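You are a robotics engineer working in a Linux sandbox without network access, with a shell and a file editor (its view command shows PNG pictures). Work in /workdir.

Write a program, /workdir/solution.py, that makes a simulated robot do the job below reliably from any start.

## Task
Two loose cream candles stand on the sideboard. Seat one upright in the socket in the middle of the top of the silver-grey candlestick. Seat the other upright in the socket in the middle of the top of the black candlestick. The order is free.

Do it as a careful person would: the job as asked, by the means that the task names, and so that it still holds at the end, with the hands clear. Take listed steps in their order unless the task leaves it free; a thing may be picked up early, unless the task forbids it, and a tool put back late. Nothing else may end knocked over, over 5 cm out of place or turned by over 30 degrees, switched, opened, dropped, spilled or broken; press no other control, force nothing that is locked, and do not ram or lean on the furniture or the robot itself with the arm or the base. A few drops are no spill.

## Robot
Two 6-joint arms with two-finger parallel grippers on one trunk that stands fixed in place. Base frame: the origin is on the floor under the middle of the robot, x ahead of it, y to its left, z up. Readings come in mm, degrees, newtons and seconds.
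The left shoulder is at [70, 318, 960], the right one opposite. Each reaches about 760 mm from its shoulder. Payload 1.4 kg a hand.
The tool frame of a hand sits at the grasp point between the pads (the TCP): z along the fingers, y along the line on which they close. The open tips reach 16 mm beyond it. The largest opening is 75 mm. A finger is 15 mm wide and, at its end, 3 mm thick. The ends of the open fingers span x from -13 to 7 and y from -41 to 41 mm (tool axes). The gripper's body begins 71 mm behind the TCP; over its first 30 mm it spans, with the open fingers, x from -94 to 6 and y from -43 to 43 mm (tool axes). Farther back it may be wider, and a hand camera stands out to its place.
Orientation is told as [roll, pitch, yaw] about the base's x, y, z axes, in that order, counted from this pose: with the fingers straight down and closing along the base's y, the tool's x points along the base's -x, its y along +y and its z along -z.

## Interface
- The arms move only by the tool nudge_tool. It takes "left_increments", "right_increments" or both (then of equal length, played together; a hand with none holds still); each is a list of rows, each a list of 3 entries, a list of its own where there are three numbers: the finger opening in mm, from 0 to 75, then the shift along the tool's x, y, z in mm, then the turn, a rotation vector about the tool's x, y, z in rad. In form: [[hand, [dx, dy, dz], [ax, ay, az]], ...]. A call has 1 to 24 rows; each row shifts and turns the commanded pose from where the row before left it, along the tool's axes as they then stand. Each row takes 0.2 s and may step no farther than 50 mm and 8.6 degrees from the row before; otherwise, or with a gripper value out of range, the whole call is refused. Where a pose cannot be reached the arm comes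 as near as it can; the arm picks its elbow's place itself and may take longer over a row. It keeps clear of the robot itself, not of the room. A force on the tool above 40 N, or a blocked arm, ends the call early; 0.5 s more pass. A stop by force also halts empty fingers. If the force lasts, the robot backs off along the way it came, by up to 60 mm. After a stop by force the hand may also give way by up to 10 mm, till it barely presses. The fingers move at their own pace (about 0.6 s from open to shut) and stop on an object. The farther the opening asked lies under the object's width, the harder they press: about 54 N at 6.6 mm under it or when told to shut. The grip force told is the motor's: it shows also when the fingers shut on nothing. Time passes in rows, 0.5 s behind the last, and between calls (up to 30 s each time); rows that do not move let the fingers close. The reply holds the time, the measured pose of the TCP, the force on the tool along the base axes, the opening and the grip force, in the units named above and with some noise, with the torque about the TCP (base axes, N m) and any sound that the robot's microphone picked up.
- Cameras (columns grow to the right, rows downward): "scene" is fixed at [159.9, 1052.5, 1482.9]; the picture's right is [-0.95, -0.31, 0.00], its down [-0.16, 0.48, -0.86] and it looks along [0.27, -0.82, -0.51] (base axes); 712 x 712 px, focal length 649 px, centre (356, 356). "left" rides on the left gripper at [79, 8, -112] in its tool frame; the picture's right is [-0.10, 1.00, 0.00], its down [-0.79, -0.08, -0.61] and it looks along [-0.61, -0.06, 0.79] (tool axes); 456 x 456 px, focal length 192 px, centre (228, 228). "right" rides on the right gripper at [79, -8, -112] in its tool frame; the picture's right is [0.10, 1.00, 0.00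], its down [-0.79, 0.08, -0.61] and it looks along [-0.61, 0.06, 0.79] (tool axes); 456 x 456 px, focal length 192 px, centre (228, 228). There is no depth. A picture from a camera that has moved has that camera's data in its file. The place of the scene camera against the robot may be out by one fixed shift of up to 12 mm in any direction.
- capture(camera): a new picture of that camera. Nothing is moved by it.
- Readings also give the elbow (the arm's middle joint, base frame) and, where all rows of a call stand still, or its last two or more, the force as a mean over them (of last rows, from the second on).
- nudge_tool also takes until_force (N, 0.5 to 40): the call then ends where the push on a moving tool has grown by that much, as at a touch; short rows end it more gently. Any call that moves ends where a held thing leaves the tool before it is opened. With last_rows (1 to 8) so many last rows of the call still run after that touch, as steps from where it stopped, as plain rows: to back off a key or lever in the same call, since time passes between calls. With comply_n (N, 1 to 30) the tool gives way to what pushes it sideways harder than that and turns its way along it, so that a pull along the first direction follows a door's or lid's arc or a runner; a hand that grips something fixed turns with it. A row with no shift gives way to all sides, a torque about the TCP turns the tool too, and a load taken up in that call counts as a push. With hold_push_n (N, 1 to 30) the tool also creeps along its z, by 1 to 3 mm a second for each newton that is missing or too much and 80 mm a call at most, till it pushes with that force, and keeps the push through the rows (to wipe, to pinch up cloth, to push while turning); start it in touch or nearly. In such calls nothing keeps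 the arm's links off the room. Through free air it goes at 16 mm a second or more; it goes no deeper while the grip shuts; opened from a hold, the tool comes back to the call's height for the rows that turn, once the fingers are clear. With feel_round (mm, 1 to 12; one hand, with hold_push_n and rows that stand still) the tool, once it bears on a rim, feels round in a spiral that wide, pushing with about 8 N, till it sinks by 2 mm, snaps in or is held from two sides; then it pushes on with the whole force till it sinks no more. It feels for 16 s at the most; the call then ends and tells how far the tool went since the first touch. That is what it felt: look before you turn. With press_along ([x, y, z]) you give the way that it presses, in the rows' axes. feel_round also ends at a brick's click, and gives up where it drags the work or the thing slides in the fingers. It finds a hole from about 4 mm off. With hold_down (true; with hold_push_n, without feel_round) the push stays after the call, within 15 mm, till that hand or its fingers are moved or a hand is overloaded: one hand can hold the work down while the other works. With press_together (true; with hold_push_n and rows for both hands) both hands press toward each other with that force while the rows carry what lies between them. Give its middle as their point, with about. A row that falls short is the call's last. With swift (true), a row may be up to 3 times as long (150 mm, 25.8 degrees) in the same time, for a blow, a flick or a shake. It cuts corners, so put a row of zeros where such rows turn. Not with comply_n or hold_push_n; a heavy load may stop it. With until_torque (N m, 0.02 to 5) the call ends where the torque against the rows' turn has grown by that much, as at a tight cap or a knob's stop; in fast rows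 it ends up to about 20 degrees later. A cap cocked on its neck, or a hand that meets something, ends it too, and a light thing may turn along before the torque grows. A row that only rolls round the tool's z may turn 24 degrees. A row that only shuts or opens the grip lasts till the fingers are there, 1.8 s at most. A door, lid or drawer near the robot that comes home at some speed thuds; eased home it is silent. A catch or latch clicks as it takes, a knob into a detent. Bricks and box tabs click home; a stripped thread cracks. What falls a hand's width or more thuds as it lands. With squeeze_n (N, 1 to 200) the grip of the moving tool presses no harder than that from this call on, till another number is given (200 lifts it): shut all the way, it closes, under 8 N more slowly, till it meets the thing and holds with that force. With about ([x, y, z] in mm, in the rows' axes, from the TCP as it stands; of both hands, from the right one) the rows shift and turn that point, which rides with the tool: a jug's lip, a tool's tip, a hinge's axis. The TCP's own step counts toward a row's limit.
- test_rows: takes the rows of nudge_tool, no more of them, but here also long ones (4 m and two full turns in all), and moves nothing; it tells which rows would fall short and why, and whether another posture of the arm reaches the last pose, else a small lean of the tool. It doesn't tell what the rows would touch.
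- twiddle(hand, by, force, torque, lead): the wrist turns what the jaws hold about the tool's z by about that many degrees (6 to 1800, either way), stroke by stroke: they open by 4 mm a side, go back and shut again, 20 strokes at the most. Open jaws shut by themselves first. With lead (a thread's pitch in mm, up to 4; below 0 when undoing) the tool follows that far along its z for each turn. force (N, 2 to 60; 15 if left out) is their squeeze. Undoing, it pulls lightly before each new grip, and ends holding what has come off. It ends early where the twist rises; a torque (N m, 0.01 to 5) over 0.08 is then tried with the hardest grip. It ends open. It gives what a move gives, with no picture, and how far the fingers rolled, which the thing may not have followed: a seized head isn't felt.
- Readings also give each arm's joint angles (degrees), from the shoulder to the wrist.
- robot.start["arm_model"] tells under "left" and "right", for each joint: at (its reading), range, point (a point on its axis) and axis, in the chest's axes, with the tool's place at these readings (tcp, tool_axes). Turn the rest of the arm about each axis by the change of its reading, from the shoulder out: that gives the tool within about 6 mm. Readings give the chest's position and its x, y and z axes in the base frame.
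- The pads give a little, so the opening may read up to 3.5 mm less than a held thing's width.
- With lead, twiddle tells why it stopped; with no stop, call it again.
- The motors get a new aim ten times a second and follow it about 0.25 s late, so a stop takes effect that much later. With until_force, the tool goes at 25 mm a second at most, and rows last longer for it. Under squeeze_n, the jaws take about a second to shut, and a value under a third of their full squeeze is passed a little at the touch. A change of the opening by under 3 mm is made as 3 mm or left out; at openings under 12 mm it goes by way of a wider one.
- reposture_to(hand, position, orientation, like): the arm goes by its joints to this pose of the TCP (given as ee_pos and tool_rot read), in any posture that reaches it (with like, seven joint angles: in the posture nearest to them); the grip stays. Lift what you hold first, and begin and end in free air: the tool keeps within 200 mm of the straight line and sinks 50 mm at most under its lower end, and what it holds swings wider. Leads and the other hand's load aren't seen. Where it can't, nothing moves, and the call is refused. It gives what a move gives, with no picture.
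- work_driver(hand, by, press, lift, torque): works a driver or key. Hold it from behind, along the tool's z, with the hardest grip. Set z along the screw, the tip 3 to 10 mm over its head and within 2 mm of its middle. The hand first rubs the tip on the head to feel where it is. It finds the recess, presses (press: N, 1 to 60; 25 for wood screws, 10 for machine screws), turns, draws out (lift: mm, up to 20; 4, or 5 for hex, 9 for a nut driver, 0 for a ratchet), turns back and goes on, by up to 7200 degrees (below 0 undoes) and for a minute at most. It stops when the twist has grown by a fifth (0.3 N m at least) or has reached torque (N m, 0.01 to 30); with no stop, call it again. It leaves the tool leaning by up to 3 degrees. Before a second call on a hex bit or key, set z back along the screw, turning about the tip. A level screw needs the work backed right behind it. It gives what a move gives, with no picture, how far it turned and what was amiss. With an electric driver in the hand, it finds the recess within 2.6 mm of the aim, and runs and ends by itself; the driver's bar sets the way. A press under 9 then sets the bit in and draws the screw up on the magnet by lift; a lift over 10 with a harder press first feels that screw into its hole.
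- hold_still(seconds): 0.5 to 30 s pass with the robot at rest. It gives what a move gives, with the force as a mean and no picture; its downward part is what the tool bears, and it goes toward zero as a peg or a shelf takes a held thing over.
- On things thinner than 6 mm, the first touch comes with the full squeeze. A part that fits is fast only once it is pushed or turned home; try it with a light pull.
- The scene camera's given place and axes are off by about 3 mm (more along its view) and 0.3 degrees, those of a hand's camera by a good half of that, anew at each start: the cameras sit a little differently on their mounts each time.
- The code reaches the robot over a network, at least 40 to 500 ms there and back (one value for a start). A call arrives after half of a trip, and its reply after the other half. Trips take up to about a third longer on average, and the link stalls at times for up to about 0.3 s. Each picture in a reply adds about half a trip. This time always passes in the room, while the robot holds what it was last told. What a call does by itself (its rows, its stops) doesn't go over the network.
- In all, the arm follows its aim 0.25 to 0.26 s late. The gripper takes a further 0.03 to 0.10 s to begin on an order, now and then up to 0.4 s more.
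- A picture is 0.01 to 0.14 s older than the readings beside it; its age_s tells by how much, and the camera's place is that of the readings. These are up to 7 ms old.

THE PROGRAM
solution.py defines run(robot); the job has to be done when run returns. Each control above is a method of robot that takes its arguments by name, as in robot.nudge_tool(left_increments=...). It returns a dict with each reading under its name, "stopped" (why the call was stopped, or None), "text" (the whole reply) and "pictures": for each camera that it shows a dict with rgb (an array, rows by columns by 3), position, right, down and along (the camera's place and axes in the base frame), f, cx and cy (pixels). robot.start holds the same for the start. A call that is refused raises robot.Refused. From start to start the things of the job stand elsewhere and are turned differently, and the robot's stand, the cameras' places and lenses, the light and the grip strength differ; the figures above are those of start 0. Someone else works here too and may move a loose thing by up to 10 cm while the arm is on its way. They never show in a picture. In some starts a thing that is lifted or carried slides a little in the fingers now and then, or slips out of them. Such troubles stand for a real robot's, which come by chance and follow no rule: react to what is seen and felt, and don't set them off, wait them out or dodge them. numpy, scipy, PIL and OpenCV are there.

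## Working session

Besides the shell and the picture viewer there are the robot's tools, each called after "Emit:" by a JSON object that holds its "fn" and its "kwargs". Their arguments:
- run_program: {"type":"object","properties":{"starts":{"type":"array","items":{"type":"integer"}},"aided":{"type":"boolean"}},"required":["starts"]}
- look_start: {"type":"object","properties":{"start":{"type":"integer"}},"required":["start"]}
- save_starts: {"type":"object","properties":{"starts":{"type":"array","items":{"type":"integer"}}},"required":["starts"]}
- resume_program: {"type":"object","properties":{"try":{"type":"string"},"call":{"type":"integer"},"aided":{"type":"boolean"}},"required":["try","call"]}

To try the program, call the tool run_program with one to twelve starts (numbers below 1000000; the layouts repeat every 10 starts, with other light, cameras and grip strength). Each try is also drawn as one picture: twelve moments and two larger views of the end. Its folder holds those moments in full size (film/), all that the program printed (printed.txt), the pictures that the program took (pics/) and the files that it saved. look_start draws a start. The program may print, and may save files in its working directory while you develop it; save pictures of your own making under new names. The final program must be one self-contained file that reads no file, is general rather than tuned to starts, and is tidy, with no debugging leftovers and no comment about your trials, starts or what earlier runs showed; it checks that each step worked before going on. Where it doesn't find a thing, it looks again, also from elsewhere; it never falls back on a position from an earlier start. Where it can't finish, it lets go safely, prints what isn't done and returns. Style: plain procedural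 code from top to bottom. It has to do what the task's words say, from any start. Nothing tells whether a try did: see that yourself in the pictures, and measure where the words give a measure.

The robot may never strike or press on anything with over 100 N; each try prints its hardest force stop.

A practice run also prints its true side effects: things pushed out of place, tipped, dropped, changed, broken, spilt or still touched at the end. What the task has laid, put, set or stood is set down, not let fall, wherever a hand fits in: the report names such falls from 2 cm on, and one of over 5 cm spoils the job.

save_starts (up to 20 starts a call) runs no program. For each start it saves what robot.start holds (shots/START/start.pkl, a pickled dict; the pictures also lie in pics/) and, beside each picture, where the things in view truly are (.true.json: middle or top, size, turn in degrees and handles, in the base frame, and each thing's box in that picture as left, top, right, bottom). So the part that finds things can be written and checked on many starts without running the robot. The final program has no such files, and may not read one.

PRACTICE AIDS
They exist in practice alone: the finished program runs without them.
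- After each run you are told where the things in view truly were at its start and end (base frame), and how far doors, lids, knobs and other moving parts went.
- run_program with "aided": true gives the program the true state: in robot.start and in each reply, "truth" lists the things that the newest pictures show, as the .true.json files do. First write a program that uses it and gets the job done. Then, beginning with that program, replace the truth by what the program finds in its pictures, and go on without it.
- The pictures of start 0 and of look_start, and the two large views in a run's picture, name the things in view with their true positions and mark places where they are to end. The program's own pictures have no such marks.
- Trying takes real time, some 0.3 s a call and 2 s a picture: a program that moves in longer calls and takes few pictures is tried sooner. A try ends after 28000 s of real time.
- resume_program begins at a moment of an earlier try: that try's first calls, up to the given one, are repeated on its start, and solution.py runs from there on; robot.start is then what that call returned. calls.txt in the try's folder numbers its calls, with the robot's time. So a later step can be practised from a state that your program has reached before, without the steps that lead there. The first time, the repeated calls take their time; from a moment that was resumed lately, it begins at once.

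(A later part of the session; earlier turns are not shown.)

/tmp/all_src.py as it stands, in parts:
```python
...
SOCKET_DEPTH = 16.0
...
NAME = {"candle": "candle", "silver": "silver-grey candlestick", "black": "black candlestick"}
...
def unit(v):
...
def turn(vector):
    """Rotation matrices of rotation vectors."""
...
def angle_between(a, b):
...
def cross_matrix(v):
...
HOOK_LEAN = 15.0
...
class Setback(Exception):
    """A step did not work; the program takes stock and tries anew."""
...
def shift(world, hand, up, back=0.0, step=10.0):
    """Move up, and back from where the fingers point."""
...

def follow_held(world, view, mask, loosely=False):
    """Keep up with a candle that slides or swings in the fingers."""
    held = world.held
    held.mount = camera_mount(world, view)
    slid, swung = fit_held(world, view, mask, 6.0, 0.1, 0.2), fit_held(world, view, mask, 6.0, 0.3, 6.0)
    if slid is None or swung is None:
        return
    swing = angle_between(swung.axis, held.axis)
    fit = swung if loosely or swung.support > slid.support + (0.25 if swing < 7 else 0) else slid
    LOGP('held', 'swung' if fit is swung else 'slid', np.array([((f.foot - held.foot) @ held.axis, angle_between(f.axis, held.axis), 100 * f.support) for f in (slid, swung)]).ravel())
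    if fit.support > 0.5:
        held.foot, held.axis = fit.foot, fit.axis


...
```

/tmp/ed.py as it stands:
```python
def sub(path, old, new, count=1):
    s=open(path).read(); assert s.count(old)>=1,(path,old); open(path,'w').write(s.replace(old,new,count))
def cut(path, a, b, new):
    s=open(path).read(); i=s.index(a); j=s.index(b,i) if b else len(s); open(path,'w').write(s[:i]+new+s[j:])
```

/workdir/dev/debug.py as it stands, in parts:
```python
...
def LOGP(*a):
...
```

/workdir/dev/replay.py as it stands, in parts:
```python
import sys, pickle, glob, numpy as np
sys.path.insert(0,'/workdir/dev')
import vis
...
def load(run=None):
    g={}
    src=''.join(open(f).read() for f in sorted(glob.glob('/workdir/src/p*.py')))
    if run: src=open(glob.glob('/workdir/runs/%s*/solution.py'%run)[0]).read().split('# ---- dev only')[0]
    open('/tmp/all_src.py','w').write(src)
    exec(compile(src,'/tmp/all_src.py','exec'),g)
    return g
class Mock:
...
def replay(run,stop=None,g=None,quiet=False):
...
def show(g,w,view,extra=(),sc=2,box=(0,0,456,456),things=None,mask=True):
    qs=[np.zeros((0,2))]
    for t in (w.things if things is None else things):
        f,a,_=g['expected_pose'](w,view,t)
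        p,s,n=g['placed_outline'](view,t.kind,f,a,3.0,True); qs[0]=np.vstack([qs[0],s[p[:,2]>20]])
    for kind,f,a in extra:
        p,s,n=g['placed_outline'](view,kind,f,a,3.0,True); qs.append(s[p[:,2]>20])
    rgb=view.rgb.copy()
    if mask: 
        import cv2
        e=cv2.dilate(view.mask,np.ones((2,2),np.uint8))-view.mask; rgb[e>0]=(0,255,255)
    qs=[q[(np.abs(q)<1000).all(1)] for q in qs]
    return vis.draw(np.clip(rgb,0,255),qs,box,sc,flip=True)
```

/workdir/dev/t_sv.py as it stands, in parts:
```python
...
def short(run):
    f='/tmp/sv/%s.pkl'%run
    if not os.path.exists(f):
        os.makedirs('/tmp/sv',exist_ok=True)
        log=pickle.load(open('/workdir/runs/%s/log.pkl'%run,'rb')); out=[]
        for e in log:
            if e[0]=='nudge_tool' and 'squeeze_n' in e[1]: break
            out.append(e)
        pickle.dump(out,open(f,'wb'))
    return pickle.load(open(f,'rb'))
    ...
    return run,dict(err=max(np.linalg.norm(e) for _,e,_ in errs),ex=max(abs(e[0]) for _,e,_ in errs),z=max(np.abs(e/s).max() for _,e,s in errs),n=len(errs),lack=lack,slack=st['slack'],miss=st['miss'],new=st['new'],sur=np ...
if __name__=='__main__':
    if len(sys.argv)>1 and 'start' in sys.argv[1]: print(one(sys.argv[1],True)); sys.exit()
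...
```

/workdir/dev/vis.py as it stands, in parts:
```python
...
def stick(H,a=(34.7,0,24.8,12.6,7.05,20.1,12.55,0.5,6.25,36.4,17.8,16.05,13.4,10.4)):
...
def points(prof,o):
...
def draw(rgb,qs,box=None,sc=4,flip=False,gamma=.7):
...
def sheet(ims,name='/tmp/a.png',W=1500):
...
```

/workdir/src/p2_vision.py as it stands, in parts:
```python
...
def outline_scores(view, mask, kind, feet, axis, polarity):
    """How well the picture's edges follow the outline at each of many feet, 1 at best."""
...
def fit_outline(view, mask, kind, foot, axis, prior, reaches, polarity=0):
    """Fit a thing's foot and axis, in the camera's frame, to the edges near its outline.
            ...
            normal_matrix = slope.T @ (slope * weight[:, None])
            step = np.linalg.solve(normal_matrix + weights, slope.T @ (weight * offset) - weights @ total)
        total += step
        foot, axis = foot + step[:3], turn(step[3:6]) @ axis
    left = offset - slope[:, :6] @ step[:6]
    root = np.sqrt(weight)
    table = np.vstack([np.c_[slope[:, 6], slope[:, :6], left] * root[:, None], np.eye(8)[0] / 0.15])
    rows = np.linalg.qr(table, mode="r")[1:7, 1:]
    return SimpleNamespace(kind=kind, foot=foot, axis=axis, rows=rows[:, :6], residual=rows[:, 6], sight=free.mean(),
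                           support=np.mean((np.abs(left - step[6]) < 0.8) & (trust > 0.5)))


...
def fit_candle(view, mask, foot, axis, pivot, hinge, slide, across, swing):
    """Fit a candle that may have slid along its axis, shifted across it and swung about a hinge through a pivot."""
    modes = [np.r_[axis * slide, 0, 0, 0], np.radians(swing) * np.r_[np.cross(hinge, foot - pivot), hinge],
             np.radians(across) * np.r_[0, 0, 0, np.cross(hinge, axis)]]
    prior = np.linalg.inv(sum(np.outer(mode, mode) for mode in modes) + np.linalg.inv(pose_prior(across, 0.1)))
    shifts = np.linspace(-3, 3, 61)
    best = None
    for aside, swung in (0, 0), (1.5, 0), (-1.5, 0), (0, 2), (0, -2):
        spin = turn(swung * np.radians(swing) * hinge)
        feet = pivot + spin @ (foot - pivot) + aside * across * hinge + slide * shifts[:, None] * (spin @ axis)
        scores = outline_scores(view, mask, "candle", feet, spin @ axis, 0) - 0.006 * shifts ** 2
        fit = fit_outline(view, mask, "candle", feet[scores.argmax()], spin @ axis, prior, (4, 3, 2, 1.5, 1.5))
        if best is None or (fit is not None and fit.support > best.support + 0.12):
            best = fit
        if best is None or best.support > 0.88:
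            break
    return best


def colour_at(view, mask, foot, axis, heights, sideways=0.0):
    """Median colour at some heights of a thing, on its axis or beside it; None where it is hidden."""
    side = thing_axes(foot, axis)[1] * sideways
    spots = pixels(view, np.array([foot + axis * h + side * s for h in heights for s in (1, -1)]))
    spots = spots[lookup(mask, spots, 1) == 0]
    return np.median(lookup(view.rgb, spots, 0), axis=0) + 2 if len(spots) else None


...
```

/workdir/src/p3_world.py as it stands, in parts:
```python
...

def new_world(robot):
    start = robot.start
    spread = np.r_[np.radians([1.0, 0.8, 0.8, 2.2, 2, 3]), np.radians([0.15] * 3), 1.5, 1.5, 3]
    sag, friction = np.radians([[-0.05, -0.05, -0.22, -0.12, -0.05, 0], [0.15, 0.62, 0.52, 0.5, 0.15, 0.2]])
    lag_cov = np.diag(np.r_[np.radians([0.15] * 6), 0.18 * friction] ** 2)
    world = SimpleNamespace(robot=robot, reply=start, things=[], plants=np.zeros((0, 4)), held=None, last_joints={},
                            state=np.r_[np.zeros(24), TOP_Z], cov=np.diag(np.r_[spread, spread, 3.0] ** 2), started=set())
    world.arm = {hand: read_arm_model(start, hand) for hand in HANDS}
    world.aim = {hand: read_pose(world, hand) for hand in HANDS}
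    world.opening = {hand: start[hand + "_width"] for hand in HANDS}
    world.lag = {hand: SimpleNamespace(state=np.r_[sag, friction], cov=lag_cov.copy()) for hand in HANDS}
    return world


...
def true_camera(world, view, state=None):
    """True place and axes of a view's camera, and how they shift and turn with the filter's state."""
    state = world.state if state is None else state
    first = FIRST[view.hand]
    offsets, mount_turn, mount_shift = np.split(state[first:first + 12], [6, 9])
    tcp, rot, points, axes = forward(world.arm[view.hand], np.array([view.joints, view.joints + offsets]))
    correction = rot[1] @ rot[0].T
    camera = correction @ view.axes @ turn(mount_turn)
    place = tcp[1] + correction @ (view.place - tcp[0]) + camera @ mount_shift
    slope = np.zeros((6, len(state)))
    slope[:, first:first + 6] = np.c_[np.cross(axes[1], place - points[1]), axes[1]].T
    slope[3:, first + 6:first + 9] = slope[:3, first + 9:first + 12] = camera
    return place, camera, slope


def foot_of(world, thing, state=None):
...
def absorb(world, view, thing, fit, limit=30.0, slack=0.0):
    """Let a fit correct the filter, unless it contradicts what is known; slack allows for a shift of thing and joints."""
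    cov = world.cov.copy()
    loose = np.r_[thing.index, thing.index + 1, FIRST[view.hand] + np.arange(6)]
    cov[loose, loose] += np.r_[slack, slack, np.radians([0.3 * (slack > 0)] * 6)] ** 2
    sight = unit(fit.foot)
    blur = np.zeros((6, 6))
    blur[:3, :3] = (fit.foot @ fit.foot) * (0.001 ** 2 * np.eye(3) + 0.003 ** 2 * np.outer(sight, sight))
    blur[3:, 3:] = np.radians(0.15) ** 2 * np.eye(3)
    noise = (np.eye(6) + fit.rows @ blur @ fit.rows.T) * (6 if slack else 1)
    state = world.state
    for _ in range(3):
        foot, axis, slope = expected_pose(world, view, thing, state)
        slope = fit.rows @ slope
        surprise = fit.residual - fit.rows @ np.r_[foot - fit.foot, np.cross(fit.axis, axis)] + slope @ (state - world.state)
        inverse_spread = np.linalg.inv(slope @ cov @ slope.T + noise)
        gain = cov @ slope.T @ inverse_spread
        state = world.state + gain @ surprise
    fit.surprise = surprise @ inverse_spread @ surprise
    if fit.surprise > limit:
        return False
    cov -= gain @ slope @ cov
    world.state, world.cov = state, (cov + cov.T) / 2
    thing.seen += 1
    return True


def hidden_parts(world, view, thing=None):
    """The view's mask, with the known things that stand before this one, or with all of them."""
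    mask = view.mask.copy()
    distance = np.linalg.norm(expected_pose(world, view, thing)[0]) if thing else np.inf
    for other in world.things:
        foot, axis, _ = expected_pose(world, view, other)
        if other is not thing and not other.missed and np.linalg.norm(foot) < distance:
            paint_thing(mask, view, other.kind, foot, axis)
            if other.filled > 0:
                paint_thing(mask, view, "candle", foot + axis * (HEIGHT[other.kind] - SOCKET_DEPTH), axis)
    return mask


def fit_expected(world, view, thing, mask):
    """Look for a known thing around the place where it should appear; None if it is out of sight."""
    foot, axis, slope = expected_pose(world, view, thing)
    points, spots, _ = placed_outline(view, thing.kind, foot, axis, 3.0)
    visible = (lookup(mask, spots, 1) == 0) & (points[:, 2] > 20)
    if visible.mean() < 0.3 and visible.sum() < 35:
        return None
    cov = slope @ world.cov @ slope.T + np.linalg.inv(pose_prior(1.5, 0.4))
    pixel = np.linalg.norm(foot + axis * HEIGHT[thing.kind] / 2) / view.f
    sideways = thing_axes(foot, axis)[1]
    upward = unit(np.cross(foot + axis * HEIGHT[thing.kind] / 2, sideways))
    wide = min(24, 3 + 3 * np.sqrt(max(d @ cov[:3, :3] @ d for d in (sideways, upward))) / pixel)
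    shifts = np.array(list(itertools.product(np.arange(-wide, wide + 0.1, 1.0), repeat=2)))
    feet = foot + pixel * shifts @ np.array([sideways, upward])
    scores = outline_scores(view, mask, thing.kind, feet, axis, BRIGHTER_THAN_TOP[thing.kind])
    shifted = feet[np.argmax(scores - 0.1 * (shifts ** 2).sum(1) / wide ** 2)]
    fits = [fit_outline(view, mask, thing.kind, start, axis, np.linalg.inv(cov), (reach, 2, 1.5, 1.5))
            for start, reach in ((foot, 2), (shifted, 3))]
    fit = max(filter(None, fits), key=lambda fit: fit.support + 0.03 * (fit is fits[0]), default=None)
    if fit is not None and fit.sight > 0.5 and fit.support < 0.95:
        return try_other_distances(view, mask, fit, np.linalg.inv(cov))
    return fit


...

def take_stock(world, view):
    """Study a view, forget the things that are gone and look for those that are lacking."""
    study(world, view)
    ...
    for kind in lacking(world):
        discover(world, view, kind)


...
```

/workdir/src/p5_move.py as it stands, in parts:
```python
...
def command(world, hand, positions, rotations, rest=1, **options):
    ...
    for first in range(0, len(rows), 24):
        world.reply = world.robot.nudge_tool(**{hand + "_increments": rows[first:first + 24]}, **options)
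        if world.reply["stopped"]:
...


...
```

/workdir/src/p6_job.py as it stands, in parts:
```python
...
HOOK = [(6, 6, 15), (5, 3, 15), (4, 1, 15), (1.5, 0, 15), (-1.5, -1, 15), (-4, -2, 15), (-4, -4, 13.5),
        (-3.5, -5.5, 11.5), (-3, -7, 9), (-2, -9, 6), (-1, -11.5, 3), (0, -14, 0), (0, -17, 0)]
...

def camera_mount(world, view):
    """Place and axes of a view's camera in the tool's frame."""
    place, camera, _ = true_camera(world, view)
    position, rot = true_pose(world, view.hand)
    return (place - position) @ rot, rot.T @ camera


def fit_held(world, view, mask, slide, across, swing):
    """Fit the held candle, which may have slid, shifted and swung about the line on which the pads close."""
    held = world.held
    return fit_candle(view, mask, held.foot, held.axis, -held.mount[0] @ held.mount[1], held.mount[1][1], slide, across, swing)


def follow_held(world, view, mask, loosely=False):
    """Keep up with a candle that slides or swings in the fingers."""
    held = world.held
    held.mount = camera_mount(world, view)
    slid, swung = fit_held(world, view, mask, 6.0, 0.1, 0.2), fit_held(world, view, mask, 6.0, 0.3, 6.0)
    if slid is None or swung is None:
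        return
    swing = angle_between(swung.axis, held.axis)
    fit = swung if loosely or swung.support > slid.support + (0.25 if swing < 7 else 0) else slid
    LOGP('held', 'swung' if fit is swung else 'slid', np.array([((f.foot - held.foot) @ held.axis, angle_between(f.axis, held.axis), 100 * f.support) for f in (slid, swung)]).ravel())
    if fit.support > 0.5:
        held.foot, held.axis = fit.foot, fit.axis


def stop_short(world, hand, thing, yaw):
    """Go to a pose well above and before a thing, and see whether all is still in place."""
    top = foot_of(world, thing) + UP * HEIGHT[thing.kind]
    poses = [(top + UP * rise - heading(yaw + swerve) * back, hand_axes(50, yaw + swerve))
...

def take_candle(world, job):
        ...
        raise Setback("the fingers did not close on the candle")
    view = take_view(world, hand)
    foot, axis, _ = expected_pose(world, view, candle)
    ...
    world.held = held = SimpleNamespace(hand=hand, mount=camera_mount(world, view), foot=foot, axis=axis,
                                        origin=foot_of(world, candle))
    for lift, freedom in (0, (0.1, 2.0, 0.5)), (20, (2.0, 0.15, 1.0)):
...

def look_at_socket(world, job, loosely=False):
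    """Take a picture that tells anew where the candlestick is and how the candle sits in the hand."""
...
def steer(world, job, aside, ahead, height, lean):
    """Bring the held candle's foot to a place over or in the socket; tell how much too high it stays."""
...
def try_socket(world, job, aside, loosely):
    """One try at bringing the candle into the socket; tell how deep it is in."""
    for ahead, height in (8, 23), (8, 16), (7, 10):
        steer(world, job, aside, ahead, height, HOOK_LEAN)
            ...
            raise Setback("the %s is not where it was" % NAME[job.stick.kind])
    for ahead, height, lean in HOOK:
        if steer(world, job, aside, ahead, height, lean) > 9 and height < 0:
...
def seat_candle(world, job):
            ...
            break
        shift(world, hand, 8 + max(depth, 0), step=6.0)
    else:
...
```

```bash
cd /workdir; mkdir -p bak; cp -r src bak/src_019; python3 dev/events.py 19; grep -vE "socket|see " runs/019_start113/trace.txt | cut -c1-130 | grep -E "JOB|lifted|held|look|RESULT|grasp" | head -70
```

```text
019_start113 9 [('91', 'swung', [13.3, 88.6, 8.4, 90.0]), ('95', 'swung', [-12.7, 83.0, 11.4, 90.7]), ('97', 'slid', [-1.9, 91.5, 1.4, 91.5]), ('111', 'swung', [15.9, 86.1, 14.7, 89.5]), ('115', 'swung', [0.0, 69.5, 14.5, 98.1])]
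019_start117 2 [('54', 'swung', [-0.0, 87.5, 7.7, 96.3]), '81 SETBACK the black candlestick is not where it was']
019_start118 3 []
12
21 JOB left silver [428.7 203.7 879.5] [32.2 -0.  27. ] -14.62 -1.86 0.55
27 grasp err [ 0.7  0.3 -0.4]
29 lifted 0 [33.   0.3 27. ] [-0.8 -0.  -0.6] [-0.4  0.1  0.2] [-0.4  0.  -0. ] 0.91
31 lifted 20 [32.8 -0.1 27.1] [-0.8 -0.  -0.6] [-0.  -0.   0.1] [ 0.  -0.  -0.1] 1.0
33 held slid [-0.   0.  87.9 -0.   1.  87.7]
35 held slid [ -0.1   0.  100.   -0.1   0.1 100. ]
35 look True [-10.9  -1.2  27.4] [14.7 -0.1]
38 held slid [  0.    0.  100.    0.    0.2 100. ]
38 look True [ 7.3 -0.2 15.2] [14.9 -0. ]
40 held slid [  0.    0.  100.    0.    0.3 100. ]
40 look True [ 6.1 -0.3  9.8] [14.7 -0. ]
54 held slid [  0.1   0.  100.    0.2   5.8 100. ]
54 RESULT silver [  1.7   0.1 -15.7]
58 JOB right black [389.5 -41.6 880.2] [32.2 -0.  27. ] 38.11 29.68 0.5
64 grasp err [-1.   0.2  0.6]
66 lifted 0 [31.7  0.2 25.9] [-0.8 -0.  -0.6] [-1.4  0.2  0.8] [-0.4 -0.   0.1] 0.94
68 lifted 20 [31.  -1.1 26.4] [-0.8 -0.  -0.6] [-0.  -0.  -0.2] [-0.   0.   0.3] 0.94
70 held slid [ 0.1  0.  95.6  0.1  0.6 94.1]
72 held slid [-0.1  0.  98.6 -0.1  0.1 98.6]
72 look True [-9.5  0.7 19.4] [14. -0.]
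75 held slid [-0.1  0.  94.4 -0.1  1.  93. ]
75 look True [ 8.   0.7 16.3] [15.  0.]
77 held slid [-0.   0.  94.4  0.1  1.4 94.4]
77 look True [ 6.9  0.7 10.3] [14.9 -0. ]
91 held swung [13.3  0.1 88.6 14.   8.4 90. ]
91 RESULT black [ 5.6 -0.  -0.6]
95 held swung [-12.7   0.1  83.  -12.6  11.4  90.7]
95 look True [ 6.8 -0.6  5. ] [ 4.2 -0.2]
97 held slid [-1.9  0.2 91.5 -2.   1.4 91.5]
97 look True [ 7.1 -0.3  9.6] [15.2 -0.3]
111 held swung [15.9  0.2 86.1 18.2 14.7 89.5]
111 RESULT black [12.4 -0.4  2.6]
115 held swung [  0.    0.1  69.5 -15.5  14.5  98.1]
115 look True [8.2 0.6 2.6] [ 1.4 -0.5]
117 held slid [ 1.9  0.1 75.   2.4  6.7 77.6]
117 look True [ 5.2 -0.5 10.2] [14.5  0.1]
131 held slid [15.1  0.2 72.7 15.3  2.5 88. ]
131 RESULT black [ 3.9 -0.2  2.8]
135 held swung [-14.9   0.   74.2 -14.9   1.2  88.9]
135 look True [11.2 -0.2  6.1] [16.9 -0.2]
137 held swung [ 0.   0.1 75.   0.2  7.8 92.5]
137 look True [0.2 0.2 7.6] [ 7.1 -0.2]
151 held slid [  0.2   0.1 100.    0.3   1.2 100. ]
151 RESULT black [ 3.1 -0.2 -7.3]
155 held slid [-5.7  0.1 63.4 -5.8  3.  68.6]
155 look True [11.3 -0.6  9.1] [15.2 -0. ]
157 held slid [ 5.8  0.1 70.1  5.9  3.9 76.1]
157 look True [ 4.4 -0.7 12.1] [14.7 -0.2]
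171 held slid [-0.1  0.1 97.  -0.1  0.2 93.8]
171 RESULT black [ 3.7 -0.2 -8.5]
175 held slid [ 0.1  0.1 71.2  0.   4.5 82.1]
175 look True [ 8.6  2.  14.8] [15.2  0.2]
177 held swung [ 0.   0.1 79.1 -1.8  7.  87.9]
177 look True [12.5 -0.2 11.2] [22.   0.2]
187 held swung [  1.8   0.   76.6   2.7  10.8 100. ]
187 RESULT black [-9.3 -0.1  3.7]
191 held swung [-5.5  0.1 60.  -5.4  8.  71.4]
191 look True [14.1 -1.7 10.5] [23.1  0. ]
193 held slid [ 0.4  0.1 78.3  5.2  6.4 83.6]
193 look True [ 6.7 -0.9  8.8] [14.8 -0. ]
207 held slid [  4.5   0.1  96.6   4.9   6.  100. ]
207 RESULT black [ 2.8 -0.  -7.7]
211 held slid [-0.1  0.1 75.   0.5  6.6 82.1]
211 look True [ 7.5  0.4 16. ] [14.7  0.2]
213 held slid [-0.1  0.  87.1  0.   3.2 82.5]
213 look True [ 6.1 -0.8  7.5] [14.9 -0. ]
227 held slid [ 0.4  0.1 76.2  0.5  2.4 95.5]
227 RESULT black [  3.1   0.2 -12.1]
```

```bash
cd /workdir; grep -B12 -A3 SETBACK runs/019_start117/trace.txt | cut -c1-170
```

```text
70 see [('black', True, -1, 0.0), ('silver', True, 3, np.float64(0.2)), ('candle', True, 0, 0.0)]
70 grasp err [ 1.5 -0.  -1. ]
72 lifted 0 [58.9  0.5 23.1] [-0.9 -0.  -0.4] [-2.   0.3  0.1] [-0.7 -0.1  0.1] 0.99
74 lifted 20 [58.5 -1.5 23. ] [-0.9 -0.  -0.4] [-0.   0.1 -0.5] [-0.  -0.1  0.4] 0.99
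76 see [('black', True, -1, 0.0), ('silver', True, 3, np.float64(0.2))]
76 held slid [-0.3  0.1 97.9 -0.2  1.1 97.8]
78 held slid [ 0.4  0.  84.9  0.4  1.4 82.6]
78 look True [-10.2  -1.4  22. ] [14.3  0. ]
79     [ 8. 23. 15.] [-0.9 -0.8  3.1  0.2]
80     [ 8. 16. 15.] [ 0.4  0.2 -2.6 -0.2]
81 held slid [-0.5  0.1 94.7 -0.5  0.4 93.6]
81 look None [ 7.9  0.3 12.7] [14.7 -0.2]
81 SETBACK the black candlestick is not where it was
85 socket silver 3 1.0 0.62 523.94
87 socket black -1 0.04 0.62 538.64
87 socket silver 3 1.0 0.64 513.79
```

```bash
cd /workdir; export OMP_NUM_THREADS=1; cat > /tmp/t21.py <<'E'
import sys; sys.path.insert(0,'/workdir/dev')
from replay import *
ims=[]
run=sys.argv[1]; calls=[int(x) for x in sys.argv[2].split(',')]; sc=int(sys.argv[3]) if len(sys.argv)>3 else 3
g=load(run)
of=g['follow_held']
def follow_held(w,v,mask,*a):
    f0,a0=w.held.foot,w.held.axis
    of(w,v,mask,*a)
    if g['_mock'].i in calls:
        p,s,n=g['placed_outline'](v,'candle',w.held.foot,w.held.axis,3.0,True)
        p,s0,n=g['placed_outline'](v,'candle',f0,a0,3.0,True)
        c=g['pixels'](v,-w.held.mount[0]@w.held.mount[1])
        ims.append(vis.draw(v.rgb,[s,s0],np.r_[c-[36,115],c+[36,70]],sc,flip=True))
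g['follow_held']=follow_held
replay(run,max(calls)+1,g,True)
vis.sheet(ims)
E
python3 /tmp/t21.py 019_start113 77,91,95,111,115,131,135,151,155,175,177,227; sed -n '/^77 look/,/^91 RES/p' runs/019_start113/trace.txt
```

```text
77 look True [ 6.9  0.7 10.3] [14.9 -0. ]
78     [ 6  6 15] [ 0.2  1.   1.2 -0. ]
79     [ 5  3 15] [ 0.5 -0.2 -0.7 -0.2]
80     [ 4  1 15] [0.4 0.1 0.5 0.4]
81     [ 1.5  0.  15. ] [-0.8  0.3 -0.3  0.2]
82     [-1.5 -1.  15. ] [-0.   0.1  0.8  0.1]
83     [-4 -2 15] [1.8 0.2 3.2 0.8]
84     [-4.  -4.  13.5] [2.7 0.1 3.8 1. ]
85     [-3.5 -5.5 11.5] [ 2.9 -0.   1.6  0.9]
86     [-3 -7  9] [ 2.2 -0.   1.4  0.7]
87     [-2 -9  6] [ 1.2 -0.  -0.6  0.3]
88     [ -1.  -11.5   3. ] [ 0.8  0.3 -0.6  0.2]
89     [  0 -14   0] [ 0.   0.5 -0.2  0. ]
90     [  0 -17   0] [0.3 0.3 2.5 0.4]
91 held swung [13.3  0.1 88.6 14.   8.4 90. ]
91 RESULT black [ 5.6 -0.  -0.6]
```

View /tmp/a.png

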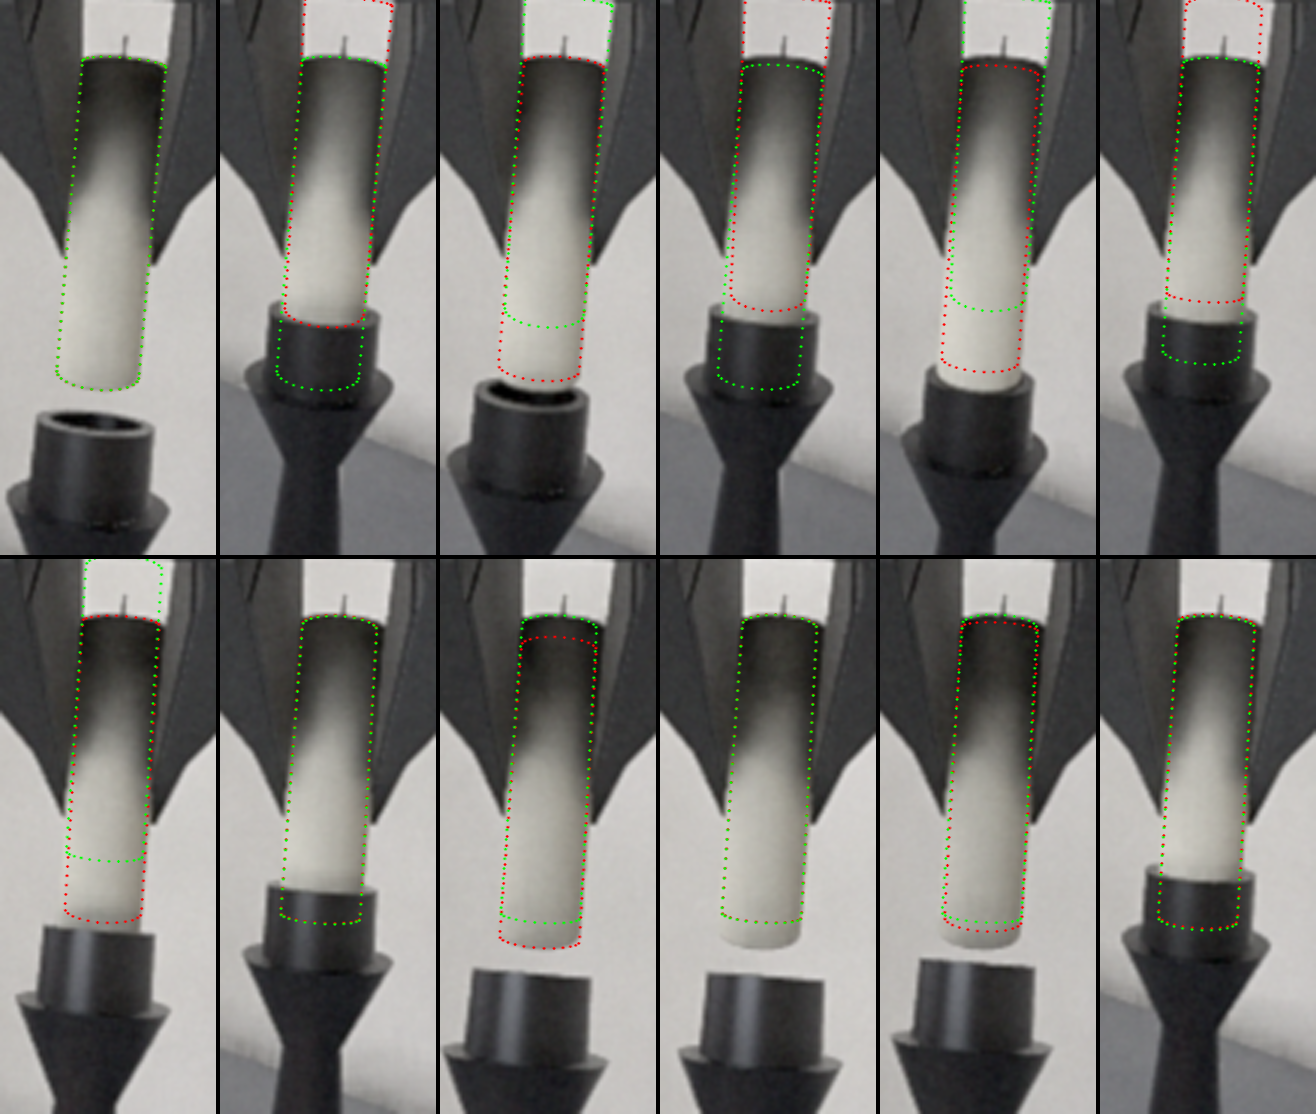

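```bash
cd /workdir; export OMP_NUM_THREADS=1; cat > /tmp/t22.py <<'E'
import sys; sys.path.insert(0,'/workdir/dev')
from replay import *
ims=[]
run=sys.argv[1]; calls=[int(x) for x in sys.argv[2].split(',')]; kind=sys.argv[3]
g=load(run)
of=g['fit_expected']
def fe(w,v,t,mask):
    r=of(w,v,t,mask)
    if g['_mock'].i in calls and t.kind==kind:
        f,a,_=g['expected_pose'](w,v,t)
        p,s0,n=g['placed_outline'](v,t.kind,f,a,3.0,True)
        s=g['placed_outline'](v,t.kind,r.foot,r.axis,3.0,True)[1] if r else s0
        print(g['_mock'].i,r and (r.support,r.sight,r.foot-f))
        ims.append(vis.draw(v.rgb*(1-.3*mask[...,None]),[s,s0],None,3,flip=True))
    return r
g['fit_expected']=fe
oa=g['absorb']
def ab(w,v,t,fit,*a):
    r=oa(w,v,t,fit,*a)
    if g['_mock'].i in calls and t.kind==kind: print('  absorb',a,r,fit.surprise)
    return r
g['absorb']=ab
replay(run,max(calls)+1,g,True)
vis.sheet(ims)
E
python3 /tmp/t22.py 019_start117 76,78,81,105,108,110 black
```

```text
76 (np.float64(0.9590163934426229), np.float64(0.6630434782608695), array([-2. , -4.1, -1. ]))
  absorb (30, 0) True 7.125200418160642
78 (np.float64(0.8734177215189873), np.float64(0.3882063882063882), array([1.3, 0.4, 3.1]))
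  absorb (30, 0) True 3.7733960468298
81 (np.float64(0.8206521739130435), np.float64(0.39232409381663114), array([-0.3,  4.3, -7.9]))
  absorb (30, 0) False 123.97516155862644
  absorb (12, 5) False 23.77123135190969
  absorb (20, 30) False 23.608072407794587
Setback: the black candlestick is not where it was
105 (np.float64(0.8098159509202454), np.float64(0.39563106796116504), array([-2.1,  0.9,  3.5]))
  absorb (30, 0) True 3.215442109508363
108 (np.float64(0.8409090909090909), np.float64(0.3868131868131868), array([0.5, 0.2, 0.1]))
  absorb (30, 0) True 0.6903770509888283
110 (np.float64(0.9193548387096774), np.float64(0.4), array([ 0.3,  2.2, -3.1]))
  absorb (30, 0) True 18.678590255651073
```

View /tmp/a.png

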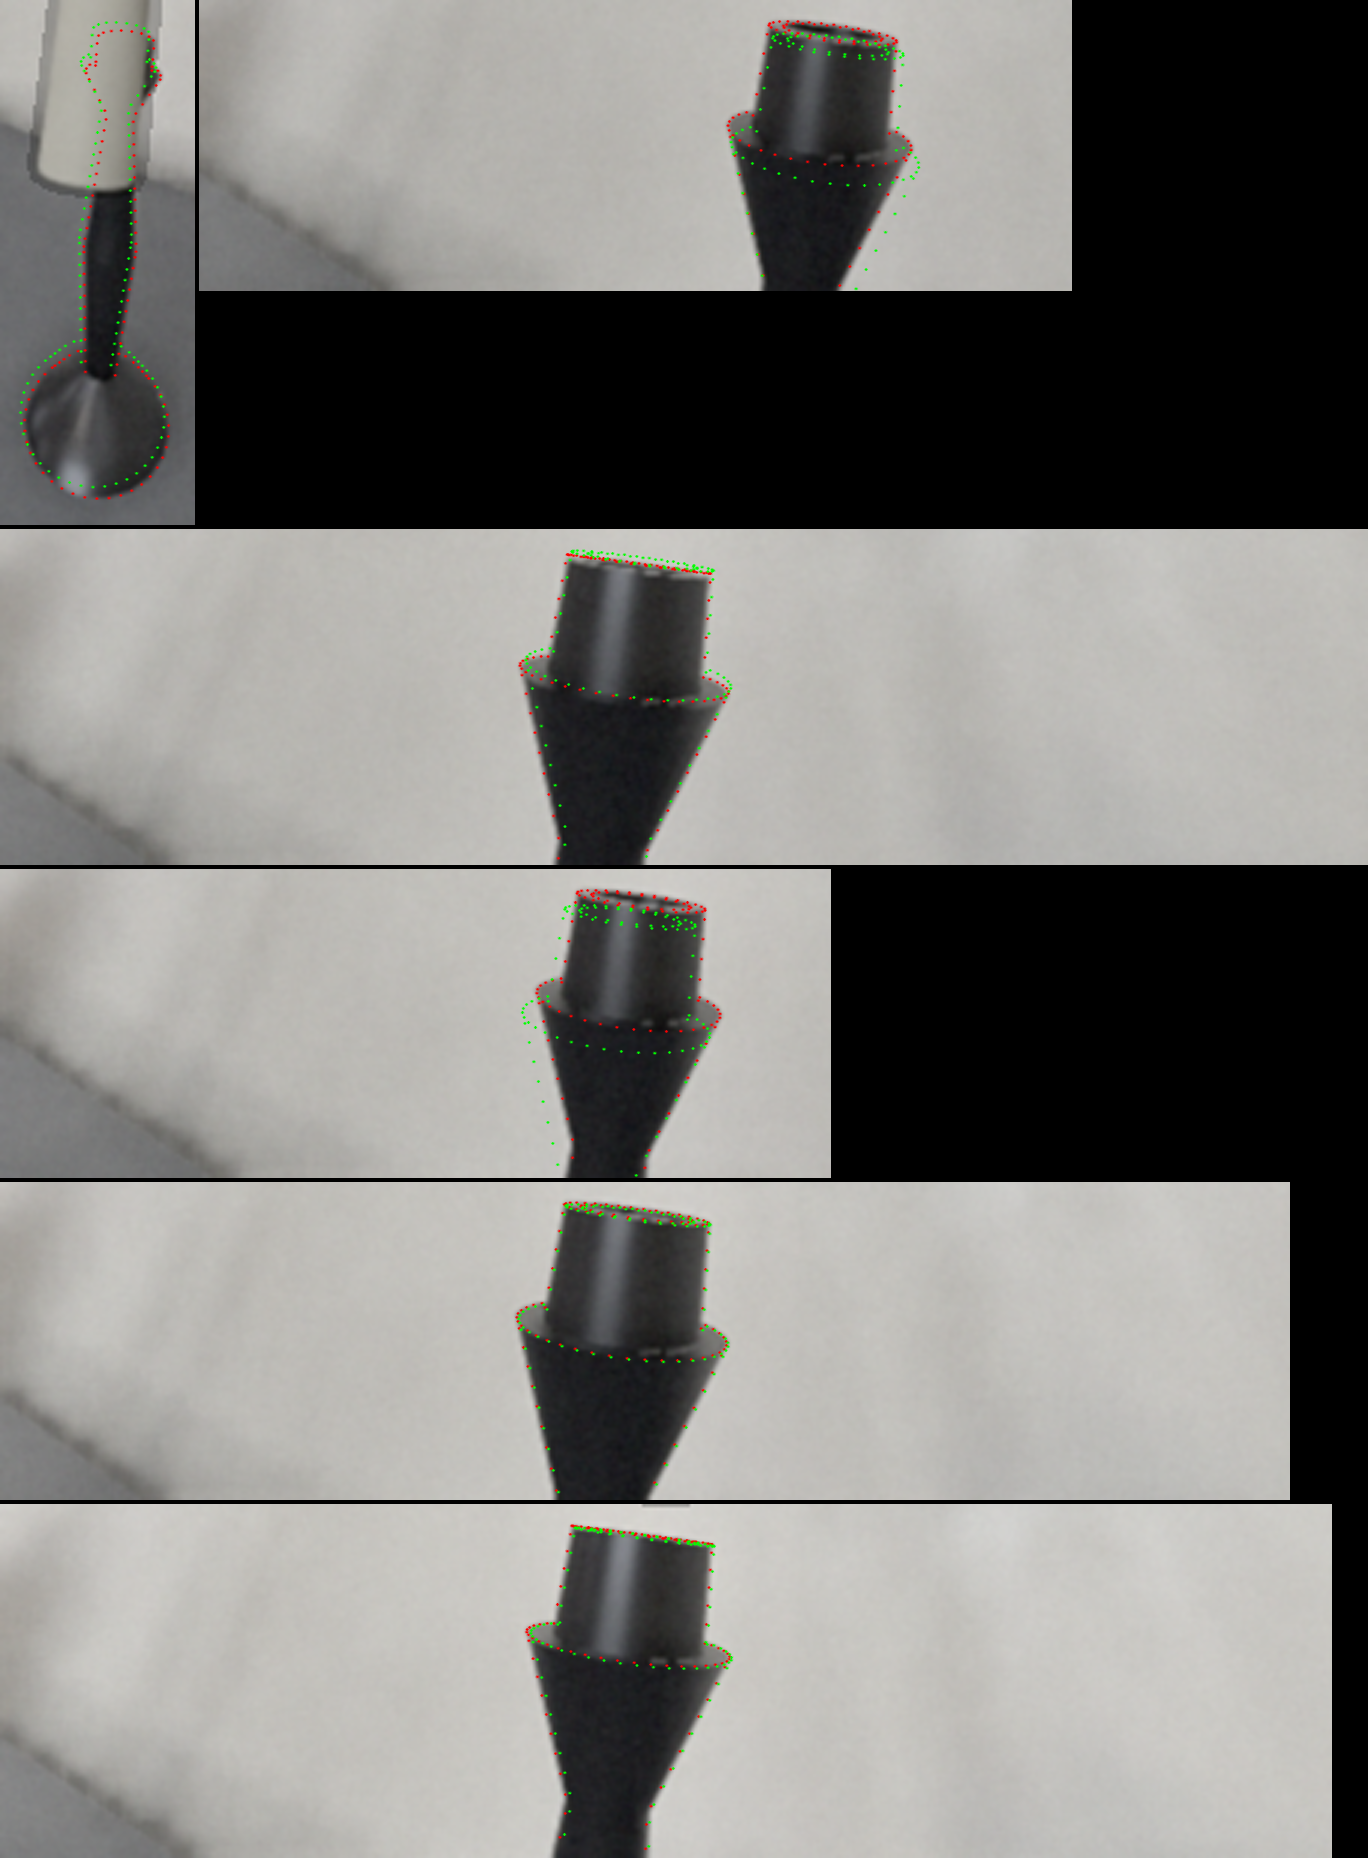

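```bash
cd /workdir; export OMP_NUM_THREADS=1 OPENBLAS_NUM_THREADS=1; python3 - <<'E'
exec(open('/tmp/ed.py').read())
p='/workdir/src/p2_vision.py'
sub(p,'''sight=free.mean(),
                           support=''','''sight=free.mean(),
                           middle=points.mean(0), support=''')
cut(p,'''    shifts = np.linspace(-3, 3, 61)
    best = None''','''

def colour_at''','''    best = fit_outline(view, mask, "candle", foot, axis, prior, (4, 3, 2, 1.5, 1.5))
    shifts = slide * np.linspace(-3, 3, 61)[:, None]
    for aside, swung in (0, 0), (1.5, 0), (-1.5, 0), (0, 2), (0, -2):
        if best is None or best.support > 0.9:
            break
        spin = turn(swung * np.radians(swing) * hinge)
        feet = pivot + spin @ (foot - pivot) + aside * across * hinge + shifts * (spin @ axis)
        start = feet[outline_scores(view, mask, "candle", feet, spin @ axis, 0).argmax()]
        fit = fit_outline(view, mask, "candle", start, spin @ axis, prior, (4, 3, 2, 1.5, 1.5))
        if fit is not None and fit.support > best.support + 0.1:
            best = fit
    return best
''')
p='/workdir/src/p3_world.py'
cut(p,'''    sight = unit(fit.foot)''','''    state = world.state
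    for _ in range(3):''','''    blur, about_middle = np.zeros((6, 6)), np.eye(6)
    blur[:3, :3] = 0.001 ** 2 * (fit.middle @ fit.middle) * np.eye(3) + 0.003 ** 2 * np.outer(fit.middle, fit.middle)
    blur[3:, 3:] = np.radians(0.2 + 3 * max(0, 0.7 - fit.sight)) ** 2 * np.eye(3)
    about_middle[:3, 3:] = cross_matrix(fit.middle - fit.foot)
    noise = (np.eye(6) + fit.rows @ about_middle @ blur @ about_middle.T @ fit.rows.T) * (6 if slack else 1)
''')
p='/workdir/src/p6_job.py'
cut(p,'''def fit_held(''','''def stop_short''','''def fit_held(world, view, mask, slide, across, swing):
    """Fit the held candle from how it was gripped and how far it has slid; it swings about the pads' closing line."""
    held = world.held
    foot, axis = held.gripped
    return fit_candle(view, mask, foot + axis * held.slid, axis, -held.mount[0] @ held.mount[1], held.mount[1][1],
                      slide, across, swing)


def follow_held(world, view, mask, loosely=False):
    """Keep up with a candle that slides or swings in the fingers."""
    held = world.held
    held.mount = camera_mount(world, view)
    slid, swung = fit_held(world, view, mask, 7.0, 0.1, 0.2), fit_held(world, view, mask, 7.0, 0.3, 6.0)
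    if slid is None or swung is None:
        return
    fit = swung if loosely or swung.support > slid.support + 0.2 else slid
    LOGP('held', 'swung' if fit is swung else 'slid', np.array([((f.foot - held.foot) @ held.axis, angle_between(f.axis, held.axis), 100 * f.support) for f in (slid, swung)]).ravel())
    if fit.support > 0.5:
        held.foot, held.axis = fit.foot, fit.axis
        held.slid = (fit.foot - held.gripped[0]) @ held.gripped[1]


''')
sub(p,'''                                        origin=foot_of(world, candle))''','''                                        gripped=(foot, axis), slid=0.0, origin=foot_of(world, candle))''')
sub(p,'''        held.foot, held.axis = fit.foot, fit.axis


def let_go''','''        held.gripped = held.foot, held.axis = fit.foot, fit.axis


def let_go''')
cut(p,'''    for ahead, height in (8, 23), (8, 16), (7, 10):''','''    for ahead, height, lean in HOOK''','''    steer(world, job, aside, 8, 23, HOOK_LEAN)
    seen = []
    for ahead, height in (8, 16), (7, 10):
        steer(world, job, aside, ahead, height, HOOK_LEAN)
        seen.append(look_at_socket(world, job, loosely))
        if False in seen or seen == [None, None]:
            raise Setback("the %s is not where it was" % NAME[job.stick.kind])
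''')
sub(p,"shift(world, hand, 8 + max(depth, 0), step=6.0)","shift(world, hand, SOCKET_DEPTH + 6, step=6.0)")
E
cat > dev/t_full.py <<'E'
"""Offline: replay whole logs with the old flow but the present perception."""
import sys,glob; sys.path.insert(0,'/workdir/dev')
from replay import *
from multiprocessing import Pool
def one(run):
    g=load(); g['LOGP']=lambda *a:None
    log=pickle.load(open('/workdir/runs/%s/log.pkl'%run,'rb'))
    tr=open('/workdir/runs/%s/trace.txt'%run).read().split('\n')
    what={}
    for l in tr:
        p=l.split()
        if len(p)>1 and p[1] in('see','look','RESULT','lifted','JOB'): what.setdefault(int(p[0]),[]).append(p[1:])
    m=Mock(log); w=g['new_world'](m); out=[]; sur=[]; res=[]; goal=None; nsv=0
    oa=g['absorb']; last={}
    def absorb(world,view,thing,fit,*a):
        r=oa(world,view,thing,fit,*a); last['fit']=fit
        if not a or a[-1]==0: last['sur']=fit.surprise
        return r
    g['absorb']=absorb
    g['LOGP']=lambda *a: last.__setitem__(a[0],a[1:])
    for i,(name,k,r) in enumerate(log):
        W=what.get(i+1,[]); tags=[x[0] for x in W]
        if name=='nudge_tool':
            w.reply=r; h='left' if 'left_increments' in k else 'right'
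            if w.held and w.held.hand==h and r[h+'_width']>30:
                w.held=None; [t for t in w.things if t.kind==goal][0].filled=1
        if 'JOB' in tags: goal=W[tags.index('JOB')][2]
        if name!='capture': continue
        h=k['camera']; m.i=i; last.pop('held',None)
        if 'look' in tags:
            st=[t for t in w.things if t.kind==goal][0]
            seen=g['look_at_socket'](w,g['SimpleNamespace'](hand=h,stick=st,seat_yaw=0))
            f,a,_=g['expected_pose'](w,w.view,st); H=g['HEIGHT'][goal]; fit=last['fit']
            sur.append(last['sur']); res.append(fit.foot+H*fit.axis-f-H*a)
            if not seen: out.append((i+1,'unseen'))
        else:
            v=g['take_view'](w,h)
            if 'lifted' in tags:
                first=W[0][1]=='0'
                if first:
                    p=g['true_pose'](w,h)[0]; c=min([t for t in w.things if t.kind=='candle'],key=lambda t:np.linalg.norm(g['foot_of'](w,t)-p))
                    f,a,_=g['expected_pose'](w,v,c); w.things.remove(c)
                    w.held=g['SimpleNamespace'](hand=h,mount=g['camera_mount'](w,v),foot=f,axis=a,gripped=(f,a),slid=0.)
                fit=g['fit_held'](w,v,v.hand_mask,*((0.1,2.,.5) if first else (2.,.15,1.)))
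                w.held.gripped=w.held.foot,w.held.axis=fit.foot,fit.axis
                if fit.support<.8: out.append((i+1,'lift',round(fit.support,2)))
            elif 'RESULT' in tags:
                st=[t for t in w.things if t.kind==goal][0]; mask=v.hand_mask.copy(); g['paint_thing'](mask,v,goal,*g['expected_pose'](w,v,st)[:2]); g['follow_held'](w,v,mask)
            elif 'see' in tags:
                g['study'](w,v)
                if any(t.in_place is False for t in w.things): out.append((i+1,'miss'))
                if w.held and w.held.hand==h: g['follow_held'](w,v,v.hand_mask)
            else: g['take_stock'](w,v)
        if 'held' in last:
            kind,a=last['held']
            if kind=='swung' or abs(a[0])>1 or a[2]<72: out.append((i+1,kind,a[[0,2,3,4,5]].round(1).tolist()))
    return run,out,sur,res
if __name__=='__main__':
    runs=[f.split('/')[-1] for p in sys.argv[1:] for f in sorted(glob.glob('/workdir/runs/%s*'%p)) if '105' not in f]
    with Pool(2) as p: R=p.map(one,runs,1)
    for r,o,_,_ in R:
        if o: print(r,str(o).replace('np.float64','')[:600])
    s=np.concatenate([r[2] for r in R]); e=np.concatenate([r[3] for r in R]); np.set_printoptions(precision=2)
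    print(len(s),'surprise',np.percentile(s,[50,90,99,100]),'rim residual rms',np.sqrt((e**2).mean(0)))
E
time python3 dev/t_full.py 018 019 2>&1 | tail -20
```

```text
019_start116 [(54, 'slid', [18.5, 95.2, 0.3, 5.5, 90.9])]
148 surprise [ 1.43  4.47 11.27 12.52] rim residual rms [0.09 0.17 0.27]
real	0m54.015s
user	1m38.045s
sys	0m3.717s
```

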